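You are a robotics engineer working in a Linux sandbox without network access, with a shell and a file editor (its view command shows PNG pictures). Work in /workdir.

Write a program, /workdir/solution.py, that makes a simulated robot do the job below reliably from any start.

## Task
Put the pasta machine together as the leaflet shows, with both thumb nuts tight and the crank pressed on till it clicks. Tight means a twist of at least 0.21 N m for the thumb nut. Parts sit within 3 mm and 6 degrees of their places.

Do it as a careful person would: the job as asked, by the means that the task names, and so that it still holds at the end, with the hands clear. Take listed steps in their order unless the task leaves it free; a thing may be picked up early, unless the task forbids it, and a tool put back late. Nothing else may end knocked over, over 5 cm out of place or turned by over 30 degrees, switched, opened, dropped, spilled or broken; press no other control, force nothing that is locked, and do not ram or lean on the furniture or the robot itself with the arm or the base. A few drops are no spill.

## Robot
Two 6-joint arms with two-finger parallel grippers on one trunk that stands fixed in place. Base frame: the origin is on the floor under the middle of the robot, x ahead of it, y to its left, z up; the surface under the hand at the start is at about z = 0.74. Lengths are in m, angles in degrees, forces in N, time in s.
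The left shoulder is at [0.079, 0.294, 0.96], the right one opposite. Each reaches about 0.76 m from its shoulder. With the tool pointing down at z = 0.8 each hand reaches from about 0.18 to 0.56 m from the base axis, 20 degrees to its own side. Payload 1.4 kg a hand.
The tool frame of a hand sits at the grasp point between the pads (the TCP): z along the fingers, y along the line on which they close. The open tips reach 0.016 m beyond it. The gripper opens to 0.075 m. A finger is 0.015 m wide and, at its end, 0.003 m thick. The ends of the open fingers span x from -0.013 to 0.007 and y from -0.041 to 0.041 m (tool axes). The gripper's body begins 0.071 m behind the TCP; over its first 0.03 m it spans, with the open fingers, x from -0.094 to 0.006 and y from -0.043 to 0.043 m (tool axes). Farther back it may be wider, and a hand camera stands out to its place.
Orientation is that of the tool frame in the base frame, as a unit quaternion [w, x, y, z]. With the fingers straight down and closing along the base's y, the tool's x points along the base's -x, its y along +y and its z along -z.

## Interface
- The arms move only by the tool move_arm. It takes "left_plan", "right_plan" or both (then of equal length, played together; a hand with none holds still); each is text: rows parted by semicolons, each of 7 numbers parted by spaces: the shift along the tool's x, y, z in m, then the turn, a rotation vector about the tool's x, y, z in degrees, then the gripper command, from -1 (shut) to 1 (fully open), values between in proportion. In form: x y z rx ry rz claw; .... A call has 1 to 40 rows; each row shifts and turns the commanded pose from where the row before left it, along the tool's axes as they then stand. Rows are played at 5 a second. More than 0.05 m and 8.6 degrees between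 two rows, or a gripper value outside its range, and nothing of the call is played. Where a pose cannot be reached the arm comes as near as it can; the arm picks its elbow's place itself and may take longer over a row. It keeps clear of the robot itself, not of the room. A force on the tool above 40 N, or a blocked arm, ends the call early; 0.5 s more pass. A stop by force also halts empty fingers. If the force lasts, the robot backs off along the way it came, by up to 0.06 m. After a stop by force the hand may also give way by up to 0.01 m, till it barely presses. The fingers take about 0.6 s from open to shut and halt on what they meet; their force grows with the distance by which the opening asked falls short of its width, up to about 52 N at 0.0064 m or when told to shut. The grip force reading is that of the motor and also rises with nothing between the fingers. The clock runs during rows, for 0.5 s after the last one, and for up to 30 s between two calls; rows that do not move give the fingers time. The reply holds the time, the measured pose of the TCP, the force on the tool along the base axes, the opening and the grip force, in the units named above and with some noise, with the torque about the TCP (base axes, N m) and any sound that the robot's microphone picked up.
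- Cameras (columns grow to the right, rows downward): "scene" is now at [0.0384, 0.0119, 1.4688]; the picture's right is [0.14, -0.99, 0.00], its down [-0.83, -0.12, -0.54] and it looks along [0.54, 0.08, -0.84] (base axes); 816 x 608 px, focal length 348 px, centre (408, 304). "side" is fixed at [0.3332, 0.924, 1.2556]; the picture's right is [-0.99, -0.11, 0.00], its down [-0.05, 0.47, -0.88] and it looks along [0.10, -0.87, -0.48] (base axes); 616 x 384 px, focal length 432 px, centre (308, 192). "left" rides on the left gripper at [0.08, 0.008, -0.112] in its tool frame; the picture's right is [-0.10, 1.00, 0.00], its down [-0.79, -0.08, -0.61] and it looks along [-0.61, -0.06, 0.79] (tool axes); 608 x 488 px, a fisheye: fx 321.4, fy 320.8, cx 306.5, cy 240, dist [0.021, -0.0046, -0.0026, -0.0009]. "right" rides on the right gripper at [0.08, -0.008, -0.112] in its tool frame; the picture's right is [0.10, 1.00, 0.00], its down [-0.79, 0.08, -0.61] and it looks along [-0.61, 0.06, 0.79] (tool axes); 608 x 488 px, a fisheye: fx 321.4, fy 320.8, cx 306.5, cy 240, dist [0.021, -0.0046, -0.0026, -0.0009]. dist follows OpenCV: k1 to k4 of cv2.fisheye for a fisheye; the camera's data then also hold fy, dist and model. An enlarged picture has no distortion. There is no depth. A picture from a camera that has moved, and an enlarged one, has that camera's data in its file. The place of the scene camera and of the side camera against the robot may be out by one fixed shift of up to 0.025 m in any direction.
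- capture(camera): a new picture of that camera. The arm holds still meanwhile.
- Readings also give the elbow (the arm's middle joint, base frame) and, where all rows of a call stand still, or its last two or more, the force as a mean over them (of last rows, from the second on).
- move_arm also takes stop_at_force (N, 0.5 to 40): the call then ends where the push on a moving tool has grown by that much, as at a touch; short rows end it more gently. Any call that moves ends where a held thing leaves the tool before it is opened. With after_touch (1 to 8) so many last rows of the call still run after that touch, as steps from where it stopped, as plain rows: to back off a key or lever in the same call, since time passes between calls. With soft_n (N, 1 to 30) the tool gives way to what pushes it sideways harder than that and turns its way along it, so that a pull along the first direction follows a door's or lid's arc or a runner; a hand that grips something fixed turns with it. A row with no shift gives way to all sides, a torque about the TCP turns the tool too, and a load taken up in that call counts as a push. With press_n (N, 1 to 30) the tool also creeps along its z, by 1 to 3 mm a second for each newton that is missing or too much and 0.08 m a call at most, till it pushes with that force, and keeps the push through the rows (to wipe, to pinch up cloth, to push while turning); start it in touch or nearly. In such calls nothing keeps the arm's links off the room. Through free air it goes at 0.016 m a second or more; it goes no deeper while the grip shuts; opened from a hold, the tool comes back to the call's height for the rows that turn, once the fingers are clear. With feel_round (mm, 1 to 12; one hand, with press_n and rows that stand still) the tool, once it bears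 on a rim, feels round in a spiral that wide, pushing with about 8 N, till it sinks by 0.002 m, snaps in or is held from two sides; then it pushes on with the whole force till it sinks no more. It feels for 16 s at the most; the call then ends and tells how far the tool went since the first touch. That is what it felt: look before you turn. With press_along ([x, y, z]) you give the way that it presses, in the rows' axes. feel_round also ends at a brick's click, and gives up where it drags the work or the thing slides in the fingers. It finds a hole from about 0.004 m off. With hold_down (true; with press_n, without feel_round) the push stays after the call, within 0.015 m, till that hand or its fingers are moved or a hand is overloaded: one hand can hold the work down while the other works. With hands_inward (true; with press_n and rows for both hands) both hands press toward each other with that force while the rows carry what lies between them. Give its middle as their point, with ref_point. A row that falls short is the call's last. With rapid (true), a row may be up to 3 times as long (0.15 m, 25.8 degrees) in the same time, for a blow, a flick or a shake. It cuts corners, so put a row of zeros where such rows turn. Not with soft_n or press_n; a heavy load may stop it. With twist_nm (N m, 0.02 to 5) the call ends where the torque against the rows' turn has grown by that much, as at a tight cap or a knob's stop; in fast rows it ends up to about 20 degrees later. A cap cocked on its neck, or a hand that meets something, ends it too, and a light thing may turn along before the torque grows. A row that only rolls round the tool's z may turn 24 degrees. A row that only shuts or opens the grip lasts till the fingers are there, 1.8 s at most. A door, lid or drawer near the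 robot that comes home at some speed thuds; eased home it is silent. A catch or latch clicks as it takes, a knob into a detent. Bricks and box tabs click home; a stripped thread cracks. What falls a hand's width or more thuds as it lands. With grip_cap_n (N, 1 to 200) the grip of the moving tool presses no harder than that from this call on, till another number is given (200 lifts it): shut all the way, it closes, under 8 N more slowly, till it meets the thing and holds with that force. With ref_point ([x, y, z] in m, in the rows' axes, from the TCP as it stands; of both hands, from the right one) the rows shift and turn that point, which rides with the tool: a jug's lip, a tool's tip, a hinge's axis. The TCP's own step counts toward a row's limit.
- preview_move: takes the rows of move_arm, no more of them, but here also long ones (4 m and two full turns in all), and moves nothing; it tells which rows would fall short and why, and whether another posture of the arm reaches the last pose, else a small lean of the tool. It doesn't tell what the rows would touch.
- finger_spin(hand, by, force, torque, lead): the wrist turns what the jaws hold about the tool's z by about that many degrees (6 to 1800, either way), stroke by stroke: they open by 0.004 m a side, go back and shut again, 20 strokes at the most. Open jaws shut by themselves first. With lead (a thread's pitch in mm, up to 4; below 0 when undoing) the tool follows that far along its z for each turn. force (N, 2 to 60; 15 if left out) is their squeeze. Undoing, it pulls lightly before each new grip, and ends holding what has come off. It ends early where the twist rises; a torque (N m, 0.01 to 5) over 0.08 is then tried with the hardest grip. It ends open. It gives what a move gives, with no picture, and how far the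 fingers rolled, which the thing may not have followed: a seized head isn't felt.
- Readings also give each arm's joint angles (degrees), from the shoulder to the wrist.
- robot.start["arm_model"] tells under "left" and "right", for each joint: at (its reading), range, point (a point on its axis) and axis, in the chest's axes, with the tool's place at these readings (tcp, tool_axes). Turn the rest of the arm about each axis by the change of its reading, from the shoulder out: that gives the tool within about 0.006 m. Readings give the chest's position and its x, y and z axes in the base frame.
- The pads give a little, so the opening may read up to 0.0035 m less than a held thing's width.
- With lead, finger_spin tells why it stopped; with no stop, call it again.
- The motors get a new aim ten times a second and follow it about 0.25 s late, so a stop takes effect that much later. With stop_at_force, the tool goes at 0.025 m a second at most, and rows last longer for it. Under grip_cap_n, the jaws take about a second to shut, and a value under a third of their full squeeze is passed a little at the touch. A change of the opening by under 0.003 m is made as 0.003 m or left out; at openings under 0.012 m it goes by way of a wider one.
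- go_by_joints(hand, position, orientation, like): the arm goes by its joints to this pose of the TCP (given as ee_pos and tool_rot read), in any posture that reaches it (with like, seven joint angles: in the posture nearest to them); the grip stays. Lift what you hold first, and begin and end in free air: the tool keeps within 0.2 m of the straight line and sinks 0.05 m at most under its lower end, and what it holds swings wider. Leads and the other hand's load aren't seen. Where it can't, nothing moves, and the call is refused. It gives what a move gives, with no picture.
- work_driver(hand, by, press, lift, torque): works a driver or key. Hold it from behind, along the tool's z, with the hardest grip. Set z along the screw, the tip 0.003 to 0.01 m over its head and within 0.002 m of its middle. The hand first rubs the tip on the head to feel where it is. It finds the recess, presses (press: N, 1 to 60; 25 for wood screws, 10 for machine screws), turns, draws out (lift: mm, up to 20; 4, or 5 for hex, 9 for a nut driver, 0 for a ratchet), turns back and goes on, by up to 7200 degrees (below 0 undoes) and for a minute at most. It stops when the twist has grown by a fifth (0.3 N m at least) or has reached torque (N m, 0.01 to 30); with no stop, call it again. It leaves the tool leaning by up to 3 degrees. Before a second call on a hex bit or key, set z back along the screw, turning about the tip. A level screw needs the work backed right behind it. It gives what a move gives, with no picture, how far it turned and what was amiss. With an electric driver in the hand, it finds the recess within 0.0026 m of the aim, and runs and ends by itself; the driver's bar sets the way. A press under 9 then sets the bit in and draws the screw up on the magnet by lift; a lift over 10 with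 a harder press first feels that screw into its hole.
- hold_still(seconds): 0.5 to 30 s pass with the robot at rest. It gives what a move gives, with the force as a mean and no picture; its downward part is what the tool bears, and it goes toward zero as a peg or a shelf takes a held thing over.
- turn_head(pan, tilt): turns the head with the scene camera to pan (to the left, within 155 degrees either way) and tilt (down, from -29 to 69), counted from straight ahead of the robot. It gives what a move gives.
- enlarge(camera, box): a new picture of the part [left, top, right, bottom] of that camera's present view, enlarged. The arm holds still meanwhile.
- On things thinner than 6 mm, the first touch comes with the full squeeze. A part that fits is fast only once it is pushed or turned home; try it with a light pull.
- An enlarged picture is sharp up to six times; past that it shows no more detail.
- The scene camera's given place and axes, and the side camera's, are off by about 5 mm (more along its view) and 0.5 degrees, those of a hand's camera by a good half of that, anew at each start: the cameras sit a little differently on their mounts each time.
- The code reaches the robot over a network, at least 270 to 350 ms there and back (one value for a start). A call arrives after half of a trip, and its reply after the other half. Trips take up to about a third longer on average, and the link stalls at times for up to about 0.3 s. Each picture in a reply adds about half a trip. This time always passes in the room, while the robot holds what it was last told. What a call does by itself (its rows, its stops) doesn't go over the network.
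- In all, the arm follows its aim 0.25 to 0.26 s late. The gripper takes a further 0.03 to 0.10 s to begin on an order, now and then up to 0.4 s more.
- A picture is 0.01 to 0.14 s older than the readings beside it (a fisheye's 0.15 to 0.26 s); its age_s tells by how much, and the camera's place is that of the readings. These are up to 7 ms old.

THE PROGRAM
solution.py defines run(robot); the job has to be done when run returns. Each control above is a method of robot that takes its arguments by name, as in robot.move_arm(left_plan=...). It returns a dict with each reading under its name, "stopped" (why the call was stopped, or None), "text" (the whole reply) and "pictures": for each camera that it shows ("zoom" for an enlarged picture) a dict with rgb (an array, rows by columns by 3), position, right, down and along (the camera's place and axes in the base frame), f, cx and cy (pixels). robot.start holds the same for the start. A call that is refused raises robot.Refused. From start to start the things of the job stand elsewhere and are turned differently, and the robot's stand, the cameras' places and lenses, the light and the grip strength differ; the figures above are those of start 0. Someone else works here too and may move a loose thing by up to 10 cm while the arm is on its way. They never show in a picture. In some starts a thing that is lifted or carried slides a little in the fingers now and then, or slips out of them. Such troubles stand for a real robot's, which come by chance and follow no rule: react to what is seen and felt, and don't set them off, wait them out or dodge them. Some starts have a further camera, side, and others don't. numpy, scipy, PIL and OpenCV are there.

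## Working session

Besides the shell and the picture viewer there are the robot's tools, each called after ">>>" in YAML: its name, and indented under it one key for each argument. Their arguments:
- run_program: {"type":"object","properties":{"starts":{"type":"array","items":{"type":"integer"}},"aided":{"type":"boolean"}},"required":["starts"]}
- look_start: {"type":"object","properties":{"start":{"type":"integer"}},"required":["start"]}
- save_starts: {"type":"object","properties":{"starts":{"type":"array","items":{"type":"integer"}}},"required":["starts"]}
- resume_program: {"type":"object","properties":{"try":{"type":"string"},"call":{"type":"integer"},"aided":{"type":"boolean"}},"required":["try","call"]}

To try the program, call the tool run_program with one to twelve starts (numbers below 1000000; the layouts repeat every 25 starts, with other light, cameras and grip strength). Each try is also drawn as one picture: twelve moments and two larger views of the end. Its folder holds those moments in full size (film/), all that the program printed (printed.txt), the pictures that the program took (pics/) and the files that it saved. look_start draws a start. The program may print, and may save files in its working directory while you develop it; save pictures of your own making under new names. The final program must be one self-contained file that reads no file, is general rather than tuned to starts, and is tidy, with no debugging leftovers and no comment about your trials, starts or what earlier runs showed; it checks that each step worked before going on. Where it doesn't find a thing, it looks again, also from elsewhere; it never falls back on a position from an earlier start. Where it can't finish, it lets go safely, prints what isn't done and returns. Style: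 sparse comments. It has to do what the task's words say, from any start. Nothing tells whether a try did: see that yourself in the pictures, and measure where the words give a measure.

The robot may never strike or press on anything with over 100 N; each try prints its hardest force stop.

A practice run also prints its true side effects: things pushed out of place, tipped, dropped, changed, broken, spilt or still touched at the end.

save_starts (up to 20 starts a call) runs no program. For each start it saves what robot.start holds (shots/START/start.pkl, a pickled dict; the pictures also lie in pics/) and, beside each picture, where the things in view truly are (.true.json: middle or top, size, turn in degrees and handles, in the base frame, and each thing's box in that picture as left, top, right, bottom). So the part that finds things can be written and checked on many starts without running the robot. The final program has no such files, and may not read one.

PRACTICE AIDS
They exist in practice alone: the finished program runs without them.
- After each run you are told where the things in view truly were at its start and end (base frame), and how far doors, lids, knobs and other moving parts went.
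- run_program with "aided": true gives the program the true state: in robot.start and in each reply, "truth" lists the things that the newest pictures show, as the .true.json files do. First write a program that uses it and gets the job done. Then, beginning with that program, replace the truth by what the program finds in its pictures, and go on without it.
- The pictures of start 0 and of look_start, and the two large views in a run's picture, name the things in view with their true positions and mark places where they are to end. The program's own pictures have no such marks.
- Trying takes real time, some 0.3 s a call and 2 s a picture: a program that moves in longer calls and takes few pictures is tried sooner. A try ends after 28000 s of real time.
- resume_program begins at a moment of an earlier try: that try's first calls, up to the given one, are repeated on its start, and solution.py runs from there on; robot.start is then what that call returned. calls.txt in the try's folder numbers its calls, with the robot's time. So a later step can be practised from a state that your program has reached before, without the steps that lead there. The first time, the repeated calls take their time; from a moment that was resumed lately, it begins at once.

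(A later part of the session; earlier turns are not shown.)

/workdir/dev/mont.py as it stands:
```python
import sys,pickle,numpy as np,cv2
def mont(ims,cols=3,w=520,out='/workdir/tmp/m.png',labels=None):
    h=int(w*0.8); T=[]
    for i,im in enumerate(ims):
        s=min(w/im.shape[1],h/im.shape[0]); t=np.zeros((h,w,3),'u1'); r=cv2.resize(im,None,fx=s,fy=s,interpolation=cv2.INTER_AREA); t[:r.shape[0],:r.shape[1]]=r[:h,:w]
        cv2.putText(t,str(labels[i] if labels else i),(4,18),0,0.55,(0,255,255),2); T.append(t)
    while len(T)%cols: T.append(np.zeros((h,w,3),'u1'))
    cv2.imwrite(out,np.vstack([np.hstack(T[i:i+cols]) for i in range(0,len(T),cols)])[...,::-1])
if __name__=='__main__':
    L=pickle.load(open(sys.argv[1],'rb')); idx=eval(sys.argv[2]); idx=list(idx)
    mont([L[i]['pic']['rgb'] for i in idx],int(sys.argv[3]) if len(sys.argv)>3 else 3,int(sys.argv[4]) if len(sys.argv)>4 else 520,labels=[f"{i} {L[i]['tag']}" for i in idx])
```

```bash
cd /workdir; cat src/25_search.py src/50_scene.py
```

```text
# ---------------------------------------------------------------- searching a picture

def covered(view, bodies, margin=0):
    mask = np.zeros(view.image.shape[:2], np.uint8)
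    for shape, M in bodies:
        for solid in shape.solids:
            corners = view.pixels(apply(M, list(itertools.product(*zip(solid.lo - margin, solid.hi + margin)))))
            if np.abs(corners).max() < 2e4:
                cv2.fillConvexPoly(mask, cv2.convexHull(np.round(corners).astype(np.int32)), 1)
    return mask


def seeds(view, kind, region, known, count):
    """The pixels within a region of the table that look most like a part of this kind."""
    size = kind.shape.size
    ring = view.pixels(np.c_[region, np.full(len(region), MAT_Z)])
    scale = view.scale(view.on_plane(np.array(view.image.shape[1::-1]) / 2, MAT_Z)[0])
    level = max(0, int(round(np.log2(size * scale / 45))))
    small, width = view.halved(level), size * scale / 2 ** level
    free = cv2.fillPoly(np.zeros(small.image.shape[:2], np.uint8), [np.int32(ring.clip(-2e4, 2e4) / 2 ** level)], 1)
    free = np.float32(free > covered(small, known, MM))
    like, girth, logs = small.like(kind.colour), kind.girth * width / size, np.log(small.image + 20)
    coloured = cv2.GaussianBlur(like * free, (0, 0), girth / 3) - 0.8 * cv2.GaussianBlur(like, (0, 0), girth)
    ground = np.log(cv2.medianBlur(np.uint8(small.image), 2 * int(1.5 * girth) + 1) + np.float32(20))
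    odd = cv2.GaussianBlur(np.float32(ramp(np.abs(logs - ground).max(2), 0.1, 0.3)) * free, (0, 0), girth / 3)
    free *= 1 - 0.8 * ramp(cv2.GaussianBlur(small.like(CLOTH), (0, 0), girth / 2), 0.05, 0.25)
    fields = [field * free for field in (coloured * (0.3 + odd), odd * (0.3 + cv2.GaussianBlur(like, (0, 0), girth / 3)))]
    for i in range(count):
        _, value, _, peak = cv2.minMaxLoc(fields[i % 2])
        for field in fields:
            cv2.circle(field, peak, int(girth) + 1, 0, -1)
        if value > 0.02:
            yield np.array(peak) * 2.0 ** level


def lying(kind, R, xy, floor):
    """The pose of a part that lies turned by R with its middle over xy; floor gives the height under points."""
    skin = apply(R, kind.shape.skin(kind.shape.size / 12) - kind.shape.middle)
    return shift(*xy, kind.lift + np.max(floor(xy + 0.8 * skin[:, :2]) - skin[:, 2])) @ R @ shift(-kind.shape.middle)


def lying_at(view, kind, R, pixel, floor):
    M = lying(kind, R, view.on_plane(pixel, MAT_Z + kind.girth / 2)[0, :2], floor)
    return lying(kind, R, view.on_plane(pixel, apply(M, kind.shape.middle)[2])[0, :2], floor)


def agreement(view, shape, M, others):
    """How well the colours inside a shape's outline suit its materials and differ from those round it."""
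    points, middle = apply(M, shape.skin(shape.size / 16)), apply(M, shape.middle)
    pixels = view.pixels(points + 0.1 * (middle - points))
    pixels = pixels[view.shows(pixels)]
    _, _, material, owner = trace([(shape, M), *others], view.pose[:3, 3], view.rays(pixels))
    mine = (owner == 0) & (material != HOLE)
    if mine.sum() < 0.35 * len(points):
        return 0.0
    colours, material = view.colours(pixels[mine]) / view.white, material[mine]
    rim = outline(view, shape, M)
    outside = np.vstack([rim.pixels + side * rim.normals * 3 * MM * view.scale(middle) for side in SIDES])
    outside = outside[trace([(shape, M)], view.pose[:3, 3], view.rays(outside))[3] < 0][::2]
    if not len(outside):
        return 0.0
    apart = np.abs(np.log(colours[::2, None] + 0.2) - np.log(view.colours(outside) / view.white + 0.2)).max(2)
    distinct = ramp(np.mean(ramp(np.percentile(apart, 25, axis=1), 0.04, 0.14)), 0.1, 0.55)
    return float(distinct * np.mean([max(likeness(colours[material == m], m, view.glare).mean(),
                                         (0.7 if view.glare else 0.3) * (m in SHINY)) for m in set(material)]))


def merit_of(view, shape, found, others):
    return found.support * (0.2 + 0.8 * agreement(view, shape, found.pose, others))


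def overlaps(shape, M, bodies):
    skin = apply(M, shape.skin())
    depths = (-other.distance(apply(inv(N), skin)) for other, N in bodies)
    return any(np.mean(depth > -0.5 * MM) > 0.15 or np.mean(depth > 3 * MM) > 0.03 for depth in depths)


def identify(view, kind, pixel, floor, others, tilt=8, slanted=False):
    """The pose that best explains the picture round a pixel, with its merit."""
    shape, trials = kind.shape, []
    view, ray = view.cropped(pixel, 1.1 * shape.size * view.scale(view.on_plane(pixel, MAT_Z)[0]) + 20), view.rays(pixel)
    pixel = view.pixels(view.pose[:3, 3] + ray)[0]
    near = [(s, M) for s, M in others if norm(view.pixels(apply(M, s.middle))[0] - pixel)
            < 0.6 * (s.size + shape.size) * view.scale(apply(M, s.middle))]
    for R in kind.slants(300) if slanted else kind.attitudes(6 if shape.size > 4 * kind.girth else 12):
        M, score = slide(view, shape, lying_at(view, kind, R, pixel, floor), 0.35 * shape.size, near)
        trials.append((score, R, M))
    trials.sort(key=lambda trial: -trial[0])
    trials = trials[:12] if slanted else trials[:3] + [
        t for rest in kind.rests for t in [t for t in trials if angle(t[1][2, :3], rest[2, :3]) < 1][:1 + view.glare]]
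    best = (0.0, None)
    for _, R, M in {trial[0]: trial for trial in trials}.values():
        M = lying_at(view, kind, R, view.pixels(apply(M, shape.middle))[0], floor)
        found = fit(view, shape, M, (30, 30, 3, tilt, tilt, 15), near, blur=shape.size / 35, finest=shape.size / 300)
        merit = merit_of(view, shape, found, near)
        if merit > best[0] and not overlaps(shape, found.pose, near):
            best = (merit, found.pose)
    return best


def mistaken(view, kind, merit, M, floor, others):
    """Whether what looks like a gear is rather a nut, or the other way round."""
    rival = KINDS.get({"gear": "nut", "nut": "gear"}.get(kind.name))
    return bool(rival) and identify(view, rival, view.pixels(apply(M, kind.shape.middle))[0], floor, others)[0] > merit + 0.03


def search(view, kind, count, region, floor, known, tilt=8, hints=()):
    """Poses for parts of a kind, the best first, each with its merit; hints are poses that they had before."""
    shape, found = kind.shape, []

    def distinct():
        kept = []
        for merit, M in sorted((f for f in found if f[0] > 0), key=lambda f: -f[0]):
            middle = apply(M, shape.middle)
            apart = [np.cross(apply(N, shape.middle) - middle, unit(middle - view.pose[:3, 3])) for _, N in kept]
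            if all(norm(v) > 0.55 * kind.girth for v in apart) and not overlaps(shape, M, [(shape, N) for _, N in kept]):
                kept.append((merit, M))
        return kept

    for M in hints:
        again = refine(view, shape, M, (2, 2, 1, 2, 2, 2), known, 4 * MM)
        moved = np.linalg.norm(apply(again.pose, shape.corners) - apply(M, shape.corners), axis=1).max()
        merit = merit_of(view, shape, again, known)
        found.append((merit + 0.08, M) if moved < 5 * MM and merit > 0.2 else (merit, again.pose))
    for pixel in seeds(view, kind, region, known, 4 * count + 12):
        sure = [(shape, M) for merit, M in distinct() if merit > 0.45]
        if len(sure) >= count:
            break
        if trace(sure, view.pose[:3, 3], view.rays(pixel))[3][0] < 0:
            merit, M = identify(view, kind, pixel, floor, known, tilt)
            found += [] if 0.15 < merit < 0.45 and mistaken(view, kind, merit, M, floor, known) else [(merit, M)]
    return distinct()


def plan_view(view, centre, half, grain, hidden):
    """Points of a grid on the mats' level, the colour at each, and whether it can be seen."""
    axis = np.arange(-half, half, grain)
    points = np.stack(np.meshgrid(centre[0] + axis, centre[1] + axis, [MAT_Z]), -1)[:, :, 0]
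    pixels = view.pixels(points.reshape(-1, 3)).reshape(*points.shape[:2], 2)
    blocked = cv2.remap(covered(view, hidden), pixels.astype(np.float32), None, cv2.INTER_NEAREST)
    return points, view.colours(pixels), view.shows(pixels) & (blocked == 0)


def mat_colour(view, centre, hidden):
    """The mats are the least red stretch of the table."""
    _, colours, seen = plan_view(view, centre, 0.5, 0.01, hidden)
    colours = colours[seen] + 3
    colours = colours[np.abs(np.log(colours[:, 1] / np.median(colours[:, 1])) - 0.1) < 0.5]
    order = np.argsort(colours[:, 0] * np.maximum(1, colours[:, 2] / colours[:, 1]) ** 3 / colours[:, 1])
    return np.float32(np.median(colours[order[:len(order) // 12]], 0) - 3)


def find_mats(view, centre, hidden):
    grain, shape = 4 * MM, SHAPES["mat"]
    points, colours, seen = plan_view(view, centre, 0.75, grain, hidden)
    like = np.float32(np.where(seen, likeness(colours / view.white, MAT), 0.4))
    offsets = np.stack(np.meshgrid(*[np.arange(-62, 63) * grain] * 2), -1)
    scores = []
    for yaw in range(0, 180, 3):
        out = (np.abs(offsets @ turn(Z, yaw)[:2, :2]) - shape.hi[:2]).max(-1)
        inside, rim, band = out < 0, (out < 0) & (out > -0.016), (out > 0) & (out < 0.016)
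        scores.append(cv2.filter2D(like, -1, np.float32(inside / inside.sum() + rim / rim.sum() - 2 * band / band.sum())))
    best, mats = np.max(scores, 0) * (np.linalg.norm(points[..., :2] - centre, axis=-1) < 0.55), []
    for _ in range(2):
        peak = np.unravel_index(best.argmax(), best.shape)
        M = pose(turn(Z, 3 * np.argmax([s[peak] for s in scores])), (*points[peak][:2], TABLE_Z))
        mats.append((float(best[peak]), fit(view, shape, M, (4, 4, 2, 0.5, 0.5, 2), hidden, blur=4 * MM).pose))
        best[np.linalg.norm(points - points[peak], axis=-1) < 0.3] = 0
    return mats
# ---------------------------------------------------------------- what is where

PARTS = {"guard": 1, "grooved roller": 2, "feed table": 1, "keeper": 2, "drive roller": 1, "smooth roller": 1,
         "block": 4, "gear": 4, "crank": 1, "nut": 2}
FRAME, STAND = SHAPES["frame"], (SHAPES["stand"], np.eye(4))


class Part:
    """A part at a pose; once it is fitted, seat is its pose in the frame."""

    def __init__(self, kind, M, merit=1.0):
        self.kind, self.pose, self.merit, self.seat = kind, M, merit, None

    @property
    def body(self):
        return self.kind.shape, self.pose

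    @property
    def middle(self):
        return apply(self.pose, self.kind.shape.middle)


def circle(centre, radius):
    return centre[:2] + radius * spin(2, np.arange(0, 360, 15))[:, :2, 0]


def within(ring, points):
    """Whether points lie in a convex polygon that runs anticlockwise."""
    inward = (np.roll(ring, -1, 0) - ring) @ [[0, 1], [-1, 0]]
    return np.all(points[..., :2] @ inward.T > (ring * inward).sum(1), axis=-1)


def levelled(M):
    return pose(turn(Z, heading(M[:3, 0])), (*M[:2, 3], TABLE_Z))


def stitch(link, points, zoom=4):
    """One sharp picture from the head of all that lies between some points, made of enlarged tiles."""
    picture = link.picture("scene")
    size, pixels = np.array(picture["rgb"].shape[1::-1]), View(picture).pixels(points)
    low, high = np.maximum(pixels.min(0), 0).astype(int), np.minimum(pixels.max(0), size).astype(int)
    image = cv2.resize(picture["rgb"][low[1]:high[1], low[0]:high[0]], None, fx=zoom, fy=zoom)
    whole = {"rgb": image, "f": zoom * picture["f"], "cx": zoom * (picture["cx"] - low[0]),
             "cy": zoom * (picture["cy"] - low[1]), **{k: picture[k] for k in ("position", "right", "down", "along")}}
    base, cuts = image.copy(), [np.linspace(a, b, int(np.ceil((b - a) * 3.6 / n)) + 1) for a, b, n in zip(low, high, size)]
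    for (left, right), (top, bottom) in itertools.product(*(zip(c, c[1:]) for c in cuts)):
        tile = link.picture("scene", np.clip([left - 1, top - 1, right + 1, bottom + 1], 0, np.tile(size, 2)))
        k = whole["f"] / tile["f"]
        A = np.c_[k * np.eye(2), [whole[c] - 0.5 - k * (tile[c] - 0.5) for c in ("cx", "cy")]]
        under = cv2.warpAffine(base, A, tile["rgb"].shape[1::-1], flags=cv2.WARP_INVERSE_MAP, borderMode=cv2.BORDER_REPLICATE)
        gain = np.median(((under[::4, ::4] + 1.0) / (tile["rgb"][::4, ::4] + 1.0)).reshape(-1, 3), 0)
        cv2.warpAffine(np.uint8(np.clip(tile["rgb"] * gain, 0, 255)), A, image.shape[1::-1], image,
                       cv2.INTER_LINEAR, cv2.BORDER_TRANSPARENT)
    return whole


class Scene:
    def __init__(self):
        self.frame, self.eye, self.white, self.bench, self.region = [None] * 5
        self.mats, self.fixtures, self.parts, self.phantoms, self.failures = [], [STAND], [], [], []
        self.cloth, self.bare, self.cradles = np.zeros((0, 3)), None, []

    def floor(self, xy, inset=0.0):
        xy = np.asarray(xy)[..., :2]
        on = [np.all(np.abs((xy - M[:2, 3]) @ M[:2, :2]) < SHAPES["mat"].hi[:2] - inset, axis=-1) for M in self.mats]
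        return np.where(np.any(on, axis=0), MAT_Z, TABLE_Z)

    def settled(self, kind, M, eye):
        """A pose moved along the line of sight until the part rests on what lies under it."""
        skin, ray = apply(M, kind.shape.skin()), apply(M, kind.shape.middle) - eye
        height = (skin[:, 2] - self.floor(skin, 4 * MM)).min()
        height -= kind.lift * (height > kind.lift / 2)
        return shift(ray * 0.75 * height / -ray[2]) @ M if -7 * MM < height < 4 * MM else M

    def set_frame(self, F):
        self.frame = levelled(F)
        for part in self.fitted():
            part.pose = self.frame @ part.seat

    def fitted(self):
        return [part for part in self.parts if part.seat is not None]

    def machine(self, F, without=None):
        """The frame with the parts that sit squarely in it as one shape, and the other fitted parts as bodies."""
        parts = [part for part in self.fitted() if part is not without]
        square = [part for part in parts if part.kind.name not in ("gear", "nut", "crank")]
        solids = [Moved(solid, part.seat[:3, 3]) for part in square for solid in part.kind.shape.solids]
        return Shape(FRAME.solids + solids), [(part.kind.shape, F @ part.seat) for part in parts if part not in square]

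    def loose(self, kind=None):
        return [part for part in self.parts if part.seat is None and kind in (None, part.kind)]

    def bodies(self, *without):
        frame = [] if self.frame is None else [(FRAME, self.frame)]
        return [*frame, *self.fixtures, *(part.body for part in self.parts if part not in without)]

    def points(self, centre, *without, near=0.075, far=0.32):
        """Points on everything round a place: dense near it, sparse farther off."""
        return gather(self.bodies(*without), centre, near, far, self.cloth)

    def shunned(self, tools):
        """The cost of tool poses for being like ones that have failed."""
        costs = np.zeros(len(tools))
        for T in self.failures:
            apart = np.linalg.norm((tools - T)[:, :3] * [1, 1, 1, 25], axis=(1, 2))
            costs += 6 * (1 - ramp(apart, 0.2, 0.9))
        return costs

    def find_bench(self, picture):
        """Finds the frame, the leaflet and the mats in a picture from the head."""
        view = View(picture)
        centre = view.on_plane(view.centre, MAT_Z)[0, :2]
        view.white = self.white = mat_colour(view, centre, [STAND])
        frames = search(view, KINDS["frame"], 1, circle(centre, 0.6), lambda xy: TABLE_Z, [STAND], 2)
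        if not frames or frames[0][0] < 0.25:
            return False
        self.frame, self.fixtures = levelled(frames[0][1]), [STAND]
        leaflets = search(view, KINDS["leaflet"], 1, circle(2 * centre, 0.7), lambda xy: TABLE_Z, self.bodies(), 2)
        self.fixtures += [(SHAPES["leaflet"], M) for merit, M in leaflets[:1] if merit > 0.4]
        mats = find_mats(view, self.frame[:2, 3], self.bodies())
        self.mats = sorted((M for _, M in mats), key=lambda M: heading(M[:3, 3]))
        self.bench = turn(Z, heading(self.mats[1][:3, 3] - self.mats[0][:3, 3]) - 90)
        self.region = self.outline((0.06, 0.15), 0.15)
        return min(score for score, _ in mats) > 0.55

    def outline(self, before, beyond):
        """The rectangle round both mats, widened on its near and right sides and on the other two."""
        corners = np.vstack([apply(inv(self.bench) @ M, SHAPES["mat"].corners) for M in self.mats])[:, :2]
        (x0, y0), (x1, y1) = corners.min(0) - before, corners.max(0) + beyond
        return np.array([(x0, y0), (x1, y0), (x1, y1), (x0, y1)]) @ self.bench[:2, :2].T

    def level(self, view):
        """Sets the head camera right by the frame, which stands flat on the table."""
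        found = refine(view, FRAME, self.frame, (15, 15, 15, 1, 1, 2), self.fixtures, 0.02, 4 * MM).pose
        self.frame = levelled(found)
        self.eye = self.frame @ inv(found) @ view.pose
        right = view.placed(self.eye)

        def carried(shape, M, blur):
            M = pose(M, right.on_plane(view.pixels(M[:3, 3]), TABLE_Z)[0])
            return fit(right, shape, M, (4, 4, 0.3, 0.2, 0.2, 1), [STAND, (FRAME, self.frame)], blur).pose

        self.mats = [levelled(carried(SHAPES["mat"], M, 3 * MM)) for M in self.mats]
        self.fixtures[1:] = [(shape, carried(shape, M, 5 * MM)) for shape, M in self.fixtures[1:]]

    def read(self, view, arms):
        """Finds the frame and the loose parts anew in a sharp picture from the head."""
        if self.eye is None:
            self.level(view)
        view, before, self.parts = view.placed(self.eye), self.loose(), self.fitted()
        self.sight_frame(view)
        for name, count in PARTS.items():
            count -= sum(part.kind.name == name for part in self.parts)
            self.collect(view, KINDS[name], count, self.region, arms, [p.pose for p in before if p.kind.name == name])
        self.map_table(view, arms)
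        self.cradles = self.cradles or [(part.kind, part.pose) for part in self.parts if part.kind.lift]
        show_survey(self, view)  #dev

    def sight_frame(self, view):
        machine, others = self.machine(self.frame)
        found = refine(view, machine, self.frame, (20, 20, 0.5, 0.2, 0.2, 8), self.fixtures + others, 0.03, 4 * MM)
        if found.support < 0.35:
            frames = search(view, KINDS["frame"], 1, self.region, lambda xy: TABLE_Z, self.fixtures, 1)
            found = found._replace(pose=frames[0][1]) if frames and frames[0][0] > 0.2 else found
        self.set_frame(found.pose)

    def collect(self, view, kind, count, region, others, hints=(), least=0.17):
        if count <= 0:
            return []
        found = search(view, kind, count, region, self.floor, [*self.bodies(), *others], hints=hints)
        parts = sorted((Part(kind, M, merit) for merit, M in found if merit > least), key=self.doubt)
        parts = [part for part in parts if part.merit > 0.45 or not any(
            kind is other and norm(part.middle - place) < 0.012 for other, place in self.phantoms)][:count]
        self.parts += parts
        return parts

    def doubt(self, part):
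        """Ranks finds by their merit, and by how near to the mats they lie."""
        away = min(SHAPES["mat"].distance(apply(inv(M), [part.middle]))[0] for M in self.mats)
        return part.merit * (0.25 * ramp(away, 0.03, 0.15) - 1)

    def map_table(self, view, arms):
        """Notes where the cloth lies, and where the table is bare and level."""
        grain, small = 2 * MM, view.halved(2)
        points, colours, seen = plan_view(small, self.region.mean(0), 0.7, grain, self.bodies() + arms)
        inside = [within(ring, points) for ring in (self.outline((0, 0.35), 0.3), self.outline((-0.005, 0.04), 0.04))]
        logs = np.log(colours / view.white + 0.1)
        blue = (seen & inside[0] & (logs[..., 2] - logs[..., 0] > 0.4))[::4, ::4]
        self.cloth = np.vstack([points[::4, ::4][blue] + height * Z for height in (0.005, 0.025)])
        busy = np.abs(cv2.GaussianBlur(logs, (0, 0), 0.8) - cv2.GaussianBlur(logs, (0, 0), 4)).max(2) > 0.13
        step = cv2.morphologyEx(np.float32(self.floor(points)), cv2.MORPH_GRADIENT, np.ones((3, 3))) > MM
        self.bare = (seen & inside[1] & ~busy & ~step, points[0, 0, :2], grain)

    def bare_room(self, without, avoid):
        """A function that tells how far points lie inside the bare stretches of the table."""
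        bare, origin, grain = self.bare

        def cells(xy):
            return tuple(np.clip((xy[..., :2] - origin) / grain + 0.5, 0, len(bare) - 1).astype(int).T[::-1])

        bare = np.uint8(bare)
        bare[cells(gather([body for body in self.bodies(without) if body is not STAND], self.frame[:3, 3], 0, 1))] = 0
        margin = apply(self.frame, Box((-150, 150), (-115, 115), (0, 1), RED).skin(3 * MM))
        bare[cells(margin)] = 0
        for place in avoid:
            cv2.circle(bare, [int(v) for v in cells(place)[::-1]], int(0.12 / grain), 0, -1)
        room = cv2.distanceTransform(bare, cv2.DIST_L2, 5) * grain
        return lambda xy: room[cells(xy)].T


def gather(bodies, centre, near, far, extra=np.zeros((0, 3))):
    found = [extra[np.linalg.norm(extra - centre, axis=1) < far]]
    for shape, M in bodies:
        distance = shape.bound.distance(apply(inv(M), [centre]))[0]
        for spacing, low, high in ((3 * MM, 0, near), (10 * MM, near, far)):
            if distance < high:
                points = apply(M, shape.skin(spacing * (1 + (shape.size > 0.4))))
                distances = np.linalg.norm(points - centre, axis=1)
                found.append(points[(distances >= low) & (distances < high) & (points[:, 2] > TABLE_Z + MM)])
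    return np.vstack(found)
```

```bash
cd /workdir; grep -E "SURVEY|plan .*nut|SETBACK|spot nut" runs/040_start54/log.txt | cut -c1-170 | head -30; ls runs/040_start54/see | tail -30 | tr '\n' ' '; cat dev/see.py
```

```text
21 SURVEY [378.29 424.46] -112.06 guar0.68 groo0.41 groo0.40 feed0.79 keep0.80 keep0.76 driv0.52 smoo0.39 bloc0.83 bloc0.80 bloc0.75 bloc0.74 gear0.42 gear0.35 gear0.32 g
419 plan gear side nut [-0.16 0.54 0.75] 12.76 (0 40) False
421 SEE spot nut 0.50 0 [36.87 -8.69 -0.30] 157.21
421 SETBACK the nut lies otherwise than planned for
437 SURVEY [378.47 424.57] -111.97 guar0.77 feed0.86 cran0.47 nut0.61 nut0.55
437 plan crank side nut [-0.16 0.54 0.75] 15.04 (0 9) False
440 SEE spot nut 0.13 0 [-8.19 -54.71 -5.93] 90.95
440 SETBACK the nut is not where it was seen
456 SURVEY [378.46 424.56] -111.97 guar0.76 feed0.87 cran0.47 nut0.63 nut0.64
456 plan gear side nut [-0.16 0.54 0.75] 18.75 (0 40) False
459 SEE spot nut 0.30 0.16 [12.06 18.16 1.48] 156.74
459 SETBACK the nut lies otherwise than planned for
475 SURVEY [378.47 424.56] -111.97 guar0.77 feed0.86 cran0.47 nut0.63 nut0.55
475 plan crank side nut [-0.16 0.54 0.75] 19.64 (0 9) False
478 SEE spot nut 0.08838 0.12 [-25.88 7.98 1.30] 3.38
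478 SETBACK the nut is not where it was seen
494 SURVEY [378.46 424.55] -111.97 guar0.76 feed0.87 cran0.47 nut0.63 nut0.65
494 plan crank side nut [-0.16 0.54 0.75] 20.98 (0 9) False
497 SEE spot nut 0.11 0.16 [18.17 3.08 -2.26] 17.79
497 SETBACK the nut is not where it was seen
513 SURVEY [378.48 424.57] -111.97 guar0.77 feed0.86 cran0.47 nut0.60 nut0.63
513 plan gear side nut [-0.16 0.54 0.75] 24.75 (0 40) False
516 SEE spot nut 0.50 0 [37.48 -7.00 -0.28] 157.12
516 SETBACK the nut lies otherwise than planned for
532 SURVEY [378.49 424.60] -111.97 guar0.77 feed0.86 cran0.46 nut0.62 nut0.55
532 plan crank side nut [-0.16 0.54 0.75] 24.74 (0 9) False
535 SEE spot nut 0.18 0.12 [-36.62 -6.14 -0.87] 97.47
535 SETBACK the nut is not where it was seen
551 SURVEY [378.48 424.58] -111.97 guar0.77 feed0.87 cran0.46 nut0.63 nut0.63
551 plan crank side nut [-0.16 0.54 0.75] 26.98 (0 9) False
0456_survey.jpg 0459_spot.jpg 0459_spot.pkl 0475_survey.jpg 0478_spot.jpg 0478_spot.pkl 0494_survey.jpg 0497_spot.jpg 0497_spot.pkl 0513_survey.jpg 0516_spot.jpg 0516_spot.pkl 0532_survey.jpg 0535_spot.jpg 0535_spot.pkl 0551_survey.jpg 0554_spot.jpg 0554_spot.pkl 0570_survey.jpg 0573_spot.jpg 0573_spot.pkl 0589_survey.jpg 0592_spot.jpg 0592_spot.pkl 0608_survey.jpg 0611_spot.jpg 0611_spot.pkl 0627_survey.jpg 0630_spot.jpg 0630_spot.pkl import sys,glob,cv2
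from mont import mont
# see.py run pattern[,pattern] cols w
fs=[]
for run in sys.argv[1].split(','):
    d=sorted(glob.glob(f'/workdir/runs/{run}*'))[0]
    for p in sys.argv[2].split(','): fs+=sorted(glob.glob(f'{d}/see/{int(p):04d}_*.jpg' if p.isdigit() else f'{d}/see/*{p}*.jpg'))
fs=fs[:int(sys.argv[5])] if len(sys.argv)>5 else fs[:24]
mont([cv2.imread(f)[...,::-1] for f in fs],int(sys.argv[3]) if len(sys.argv)>3 else 4,int(sys.argv[4]) if len(sys.argv)>4 else 400,labels=[f.split('start')[-1].replace('/see/',':')[:-4] for f in fs])
```

```bash
cd /workdir; rm -f tmp/m.png; cd dev; python3 see.py 040_start54 437,421,440,459,478,516 3 520
```

```text
(no output)
```

View /workdir/tmp/m.png

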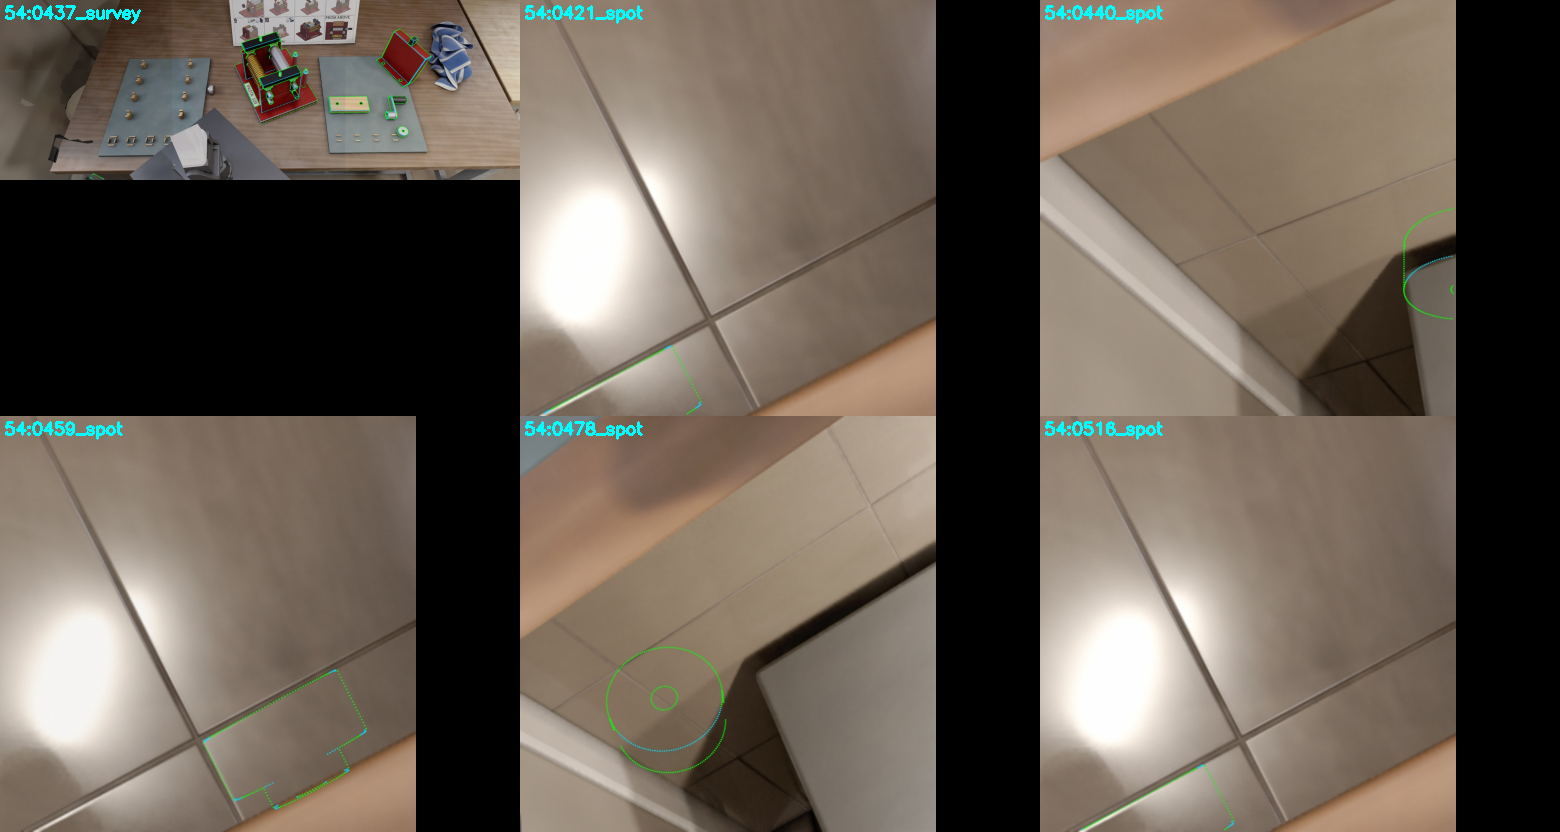

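```bash
cd /workdir; rm -f tmp/m.png; python3 -c "
import cv2
a=cv2.imread('runs/040_start54/see/0437_survey.jpg'); print(a.shape); cv2.imwrite('tmp/m.png',cv2.resize(a,None,fx=1500/a.shape[1],fy=1500/a.shape[1]))"; grep -E "SURVEY|plan .*nut|SETBACK|spot nut" runs/040_start73/log.txt | cut -c1-170 | head -40
```

```text
(630, 1821, 3)
12 SURVEY [364.36 18.98] 1.80 guar0.71 groo0.47 groo0.47 feed0.22 keep0.85 keep0.76 driv0.39 smoo0.28 bloc0.82 bloc0.78 bloc0.72 bloc0.32 gear0.28 gear0.23 gear0.22 gear0
199 SETBACK the left arm was stopped: stopped in row 4 (left hand): the held thing left the tool; the commanded pose is now the measured one
199 SETBACK the smooth roller has slipped out of the hand
207 SURVEY [361.97 -10.08] 56.23 guar0.79 groo0.56 feed0.30 keep0.93 keep0.84 smoo0.27 bloc0.91 bloc0.86 bloc0.81 bloc0.40 gear0.38 gear0.30 cran0.35 nut0.49 nut0.46
515 plan gear side nut [0.18 0.25 0.75] 42.84 (0 16) True
518 SEE spot nut 0.16 0.21 [22.61 5.39 -0.13] 2.73
518 SETBACK the nut is not where it was seen
526 SURVEY [361.22 -10.37] 56.24 guar0.72 feed0.30 cran0.35 nut0.53 nut0.47
526 plan gear side nut [0.18 0.25 0.75] 48.29 (0 15) True
529 SEE spot nut 0.15 0.76 [6.91 4.49 0.16] 11.32
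529 SETBACK the nut is not where it was seen
537 SURVEY [361.22 -10.37] 56.24 guar0.79 feed0.30 cran0.36 nut0.46 nut0.29
537 plan gear side nut [0.18 0.10 0.75] 44.86 (0 16) True
540 SEE spot nut 0.20 0.26 [1.40 10.94 1.22] 3.32
540 SETBACK the nut is not where it was seen
548 SURVEY [361.24 -10.35] 56.24 guar0.79 feed0.30 cran0.33 nut0.45 nut0.35
548 plan gear side nut [0.18 0.10 0.75] 50.86 (0 16) True
552 SEE spot nut 0.21 0.28 [2.11 11.30 0.26] 2.15
552 SETBACK the nut is not where it was seen
560 SURVEY [361.35 -10.30] 56.26 guar0.79 feed0.30 cran0.34 nut0.35 nut0.37
560 plan gear side nut [0.41 -0.45 0.76] 41.94 (1 12) True
563 SEE spot nut 0.27 0.28 [-9.00 14.40 -1.83] 2.39
563 SETBACK the nut is not where it was seen
571 SURVEY [361.22 -10.38] 56.23 guar0.80 feed0.30 cran0.34 nut0.44 nut0.30
571 plan gear side nut [0.18 -0.13 0.75] 43.33 (1 16) True
574 SEE spot nut 0.32 0.32 [-7.92 17.02 1.27] 4.89
574 SETBACK the nut lies otherwise than planned for
582 SURVEY [361.58 -10.20] 56.32 guar0.79 feed0.30 cran0.34 nut0.44 nut0.35
582 plan gear side nut [0.18 -0.12 0.75] 48.81 (1 17) True
586 SEE spot nut 0.30 0.30 [-4.71 -2.38 0.04] 6.14
592 SETBACK the right arm was stopped: something is in its way
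600 SURVEY [361.28 -10.39] 56.10 guar0.79 feed0.30 cran0.35 nut0.42 nut0.23
600 plan gear side nut [0.18 -0.53 0.75] 12.86 (1 40) False
603 SEE spot nut 0.40 0.39 [4.64 -1.28 -2.44] 172.07
603 SETBACK the nut lies otherwise than planned for
611 SURVEY [361.53 -10.27] 56.13 guar0.79 feed0.30 cran0.36 nut0.46 nut0.23
611 plan gear side nut [0.18 -0.52 0.75] 11.56 (1 7) False
614 SEE spot nut 0.26 0.15 [6.96 3.24 -6.35] 112.98
614 SETBACK the nut is not where it was seen
622 SURVEY [361.90 -10.07] 56.20 guar0.79 feed0.30 cran0.34 nut0.42 nut0.22
```

View /workdir/tmp/m.png

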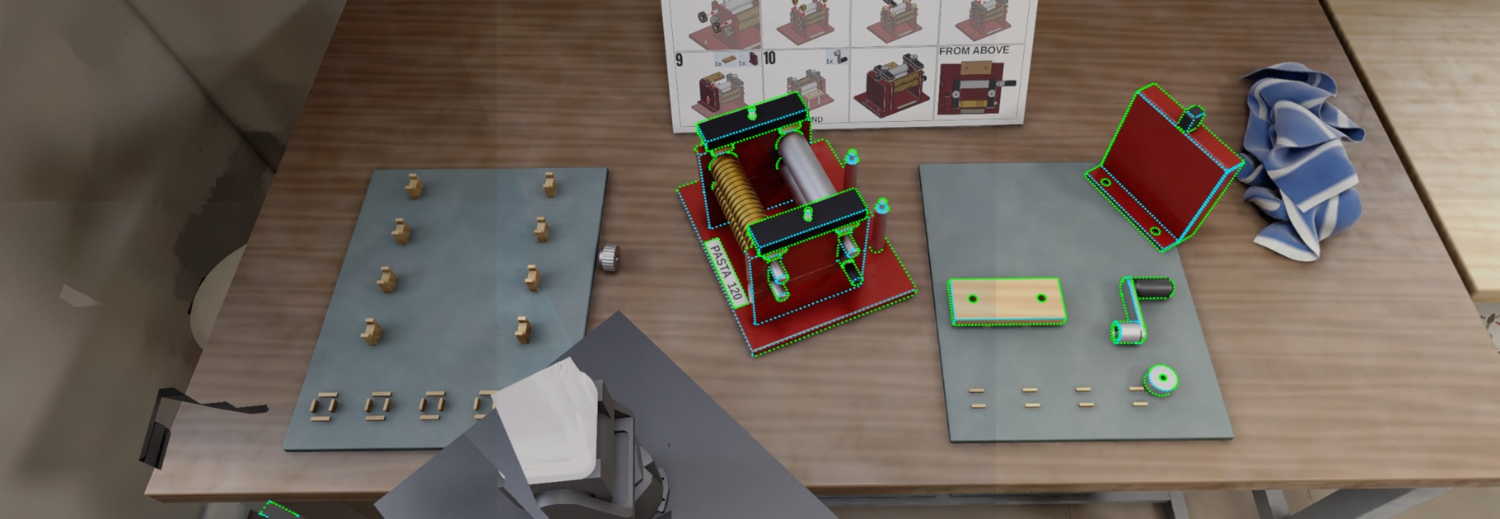

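```bash
cd /workdir; rm -f tmp/m.png; python3 -c "
import cv2,numpy as np
ims=[cv2.imread('runs/040_start73/see/%04d_survey.jpg'%n) for n in (12,526)]
ims=[cv2.resize(a,None,fx=1500/a.shape[1],fy=1500/a.shape[1]) for a in ims]
cv2.imwrite('tmp/m.png',np.vstack(ims))"
```

```text
(no output)
```

View /workdir/tmp/m.png

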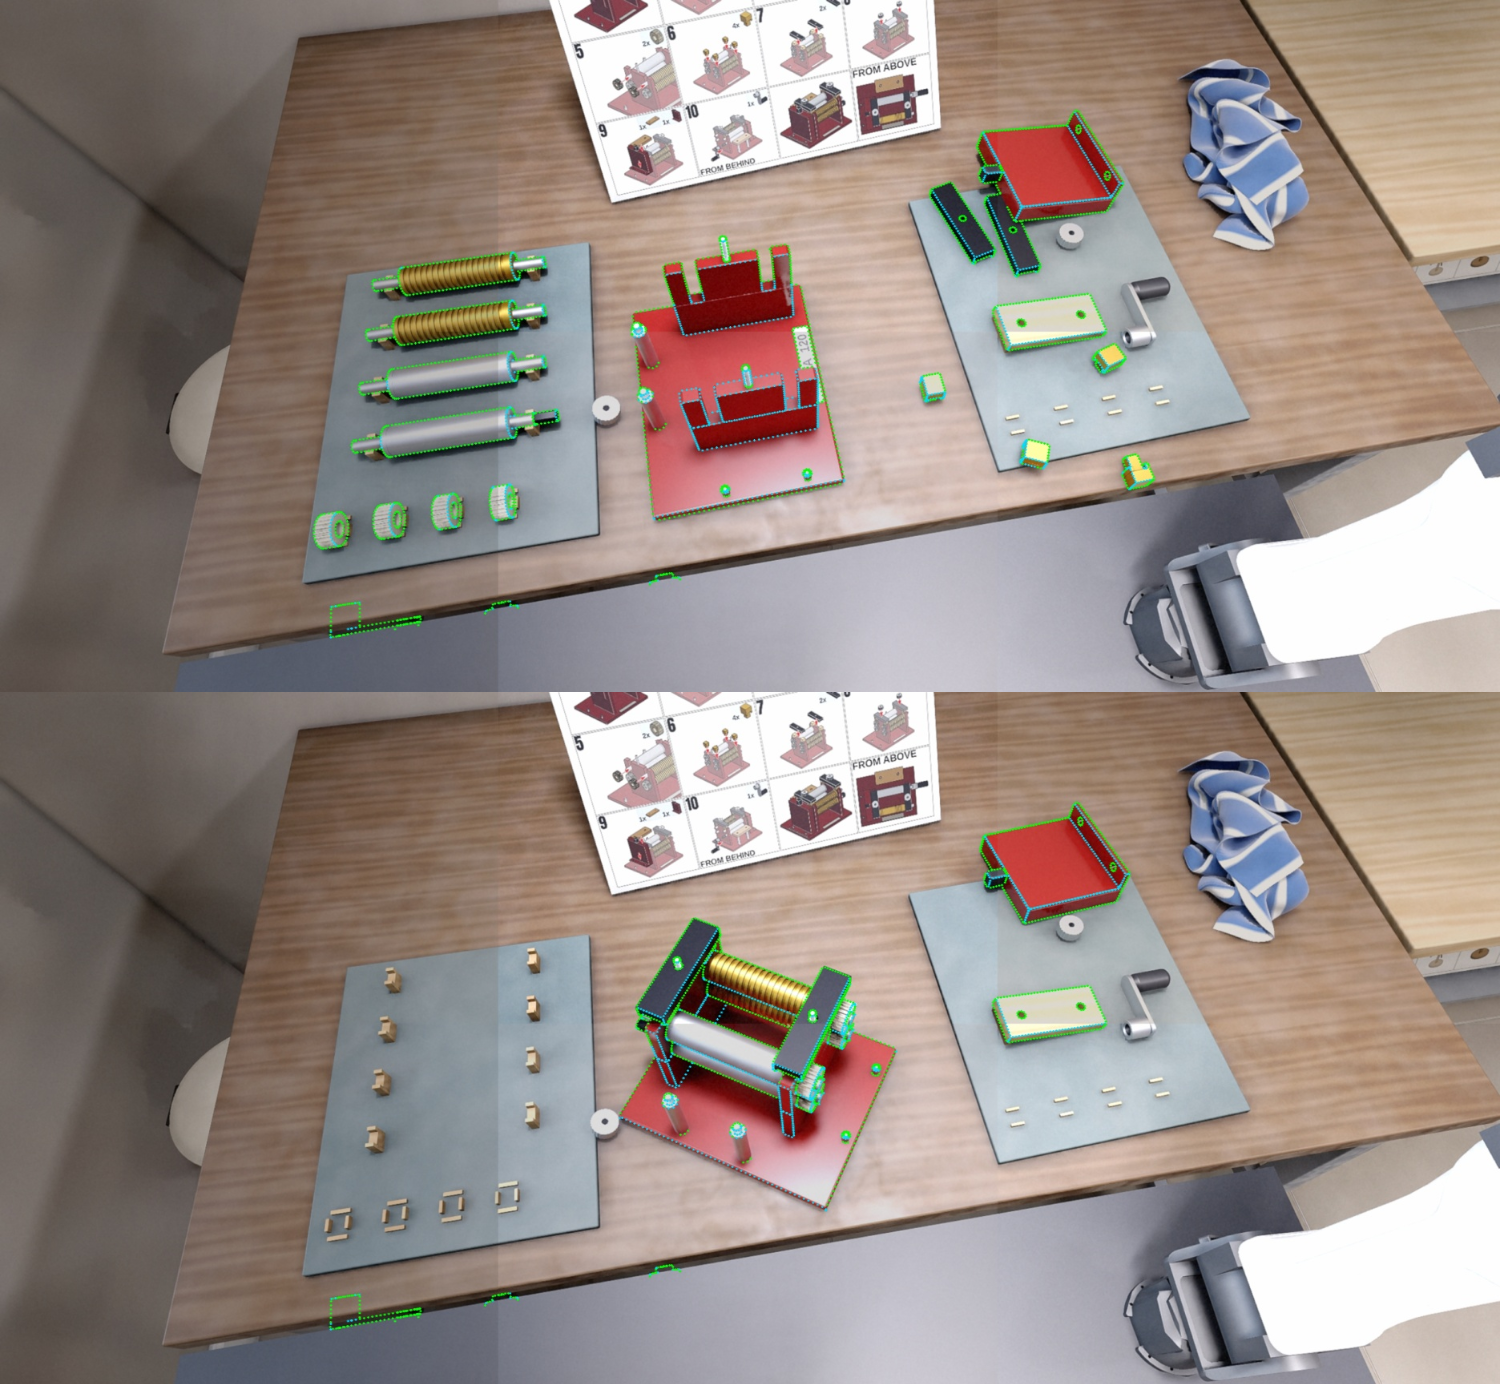

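```bash
cd /workdir; grep -E "SURVEY|plan .*block|SETBACK|spot block|hunt|aside" runs/040_start63/log.txt | cut -c1-200 | tail -42 | awk '{ if ($2=="SURVEY") {s=""; for(i=3;i<=NF;i++) if ($i ~ /bloc/) s=s" "$i; print $1,$2,s} else print }'; echo; grep -E "SURVEY|plan .*nut|SETBACK|spot nut|hunt|aside|tightened" runs/040_start68/log.txt | cut -c1-200 | head -14
```

```text
1008 SEE hunt block [0.21 0.27 0.76] ()
1011 SEE hunt block [0.63 -0.19 0.76] ()
1013 SEE hunt block [0.21 -0.19 0.76] (0.34)
1015 SEE hunt block [0.20 -0.34 0.76] (0.57)
1015 plan front crank side block [0.18 -0.34 0.75] 32.69 (1 25) True
1017 SEE spot block 0.54 0.71 [-3.53 1.03 1.14] 2.34
1017 SETBACK the block lies otherwise than planned for
1027 SURVEY 
1029 SEE hunt block [0.35 0.12 0.76] ()
1032 SEE hunt block [0.35 -0.04 0.76] ()
1034 SEE hunt block [0.49 -0.34 0.76] ()
1037 SEE hunt block [0.21 0.43 0.76] ()
1040 SEE hunt block [0.35 -0.19 0.76] (0.27)
1042 SEE hunt block [0.49 -0.19 0.76] ()
1044 SEE hunt block [0.64 -0.04 0.76] ()
1047 SEE hunt block [0.21 0.12 0.76] (0.36)
1047 plan front crank side block [0.20 0.19 0.75] 13.26 (0 4) True
1051 SEE spot block 0.15 0.34 [-3.20 8.05 -0.07] 0.39
1051 SETBACK the block is not where it was seen
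1061 SURVEY 
1063 SEE hunt block [0.35 0.12 0.76] ()
1066 SEE hunt block [0.35 -0.04 0.76] ()
1068 SEE hunt block [0.49 -0.34 0.76] ()
1071 SEE hunt block [0.21 0.43 0.76] (0.39)
1071 plan front crank side block [0.14 0.45 0.75] 5.67 (0 75) False
1074 SEE spot block 0.35 0.45 [19.74 -22.88 -0.04] 2.07
1074 SETBACK the block lies otherwise than planned for
1084 SURVEY 
1086 SEE hunt block [0.35 0.12 0.76] ()
1089 SEE hunt block [0.35 -0.04 0.76] ()
1091 SEE hunt block [0.49 -0.34 0.76] ()
1094 SEE hunt block [0.21 0.43 0.76] (0.28)
1097 SEE hunt block [0.35 -0.19 0.76] ()
1099 SEE hunt block [0.49 -0.19 0.76] ()
1101 SEE hunt block [0.64 -0.04 0.76] ()
1104 SEE hunt block [0.21 0.12 0.76] (0.33)
1106 SEE hunt block [0.49 0.12 0.76] ()
1109 SEE hunt block [0.35 -0.34 0.76] ()
1112 SEE hunt block [0.50 0.27 0.76] (0.35)
1112 plan front crank side block [0.40 0.18 0.75] 4.19 (0 1) False
1115 SEE spot block 0.26 0 [9.62 6.48 8.41] 93.06
1115 SETBACK the block is not where it was seen

16 SURVEY [531.71 159.97] 178.32 guar0.59 groo0.45 groo0.40 feed0.94 keep0.75 keep0.63 driv0.46 smoo0.29 bloc0.84 bloc0.82 bloc0.75 bloc0.74 gear0.48 gear0.48 gear0.35 gear0.31 cran0.31 nut0.47 nut0.2
503 SETBACK the keeper lies otherwise than planned for
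517 SURVEY [380.74 129.08] -98.59 guar0.65 feed1.02 keep0.82 cran0.32 nut0.57 nut0.36
549 plan gear side nut [0.33 0.31 0.76] 0.32 (0 0) False
551 SEE spot nut 0.58 0.66 [-0.02 1.07 0.53] 1.67
701 tightened 2190.00 45.00 0.58
701 MARK tightened t=1296 real=1622 cpu=179
701 SETBACK no way to fit the crank side nut
715 SURVEY [380.75 129.00] -98.59 guar0.65 feed1.02 cran0.40 nut0.35
715 SETBACK no way to fit the crank side nut
728 SURVEY [380.73 129.00] -98.59 guar0.65 feed1.02 cran0.40 nut0.36
728 SETBACK no way to fit the crank side nut
741 SURVEY [380.74 129.01] -98.59 guar0.65 feed1.02 cran0.40 nut0.35
741 SETBACK no way to fit the crank side nut
```

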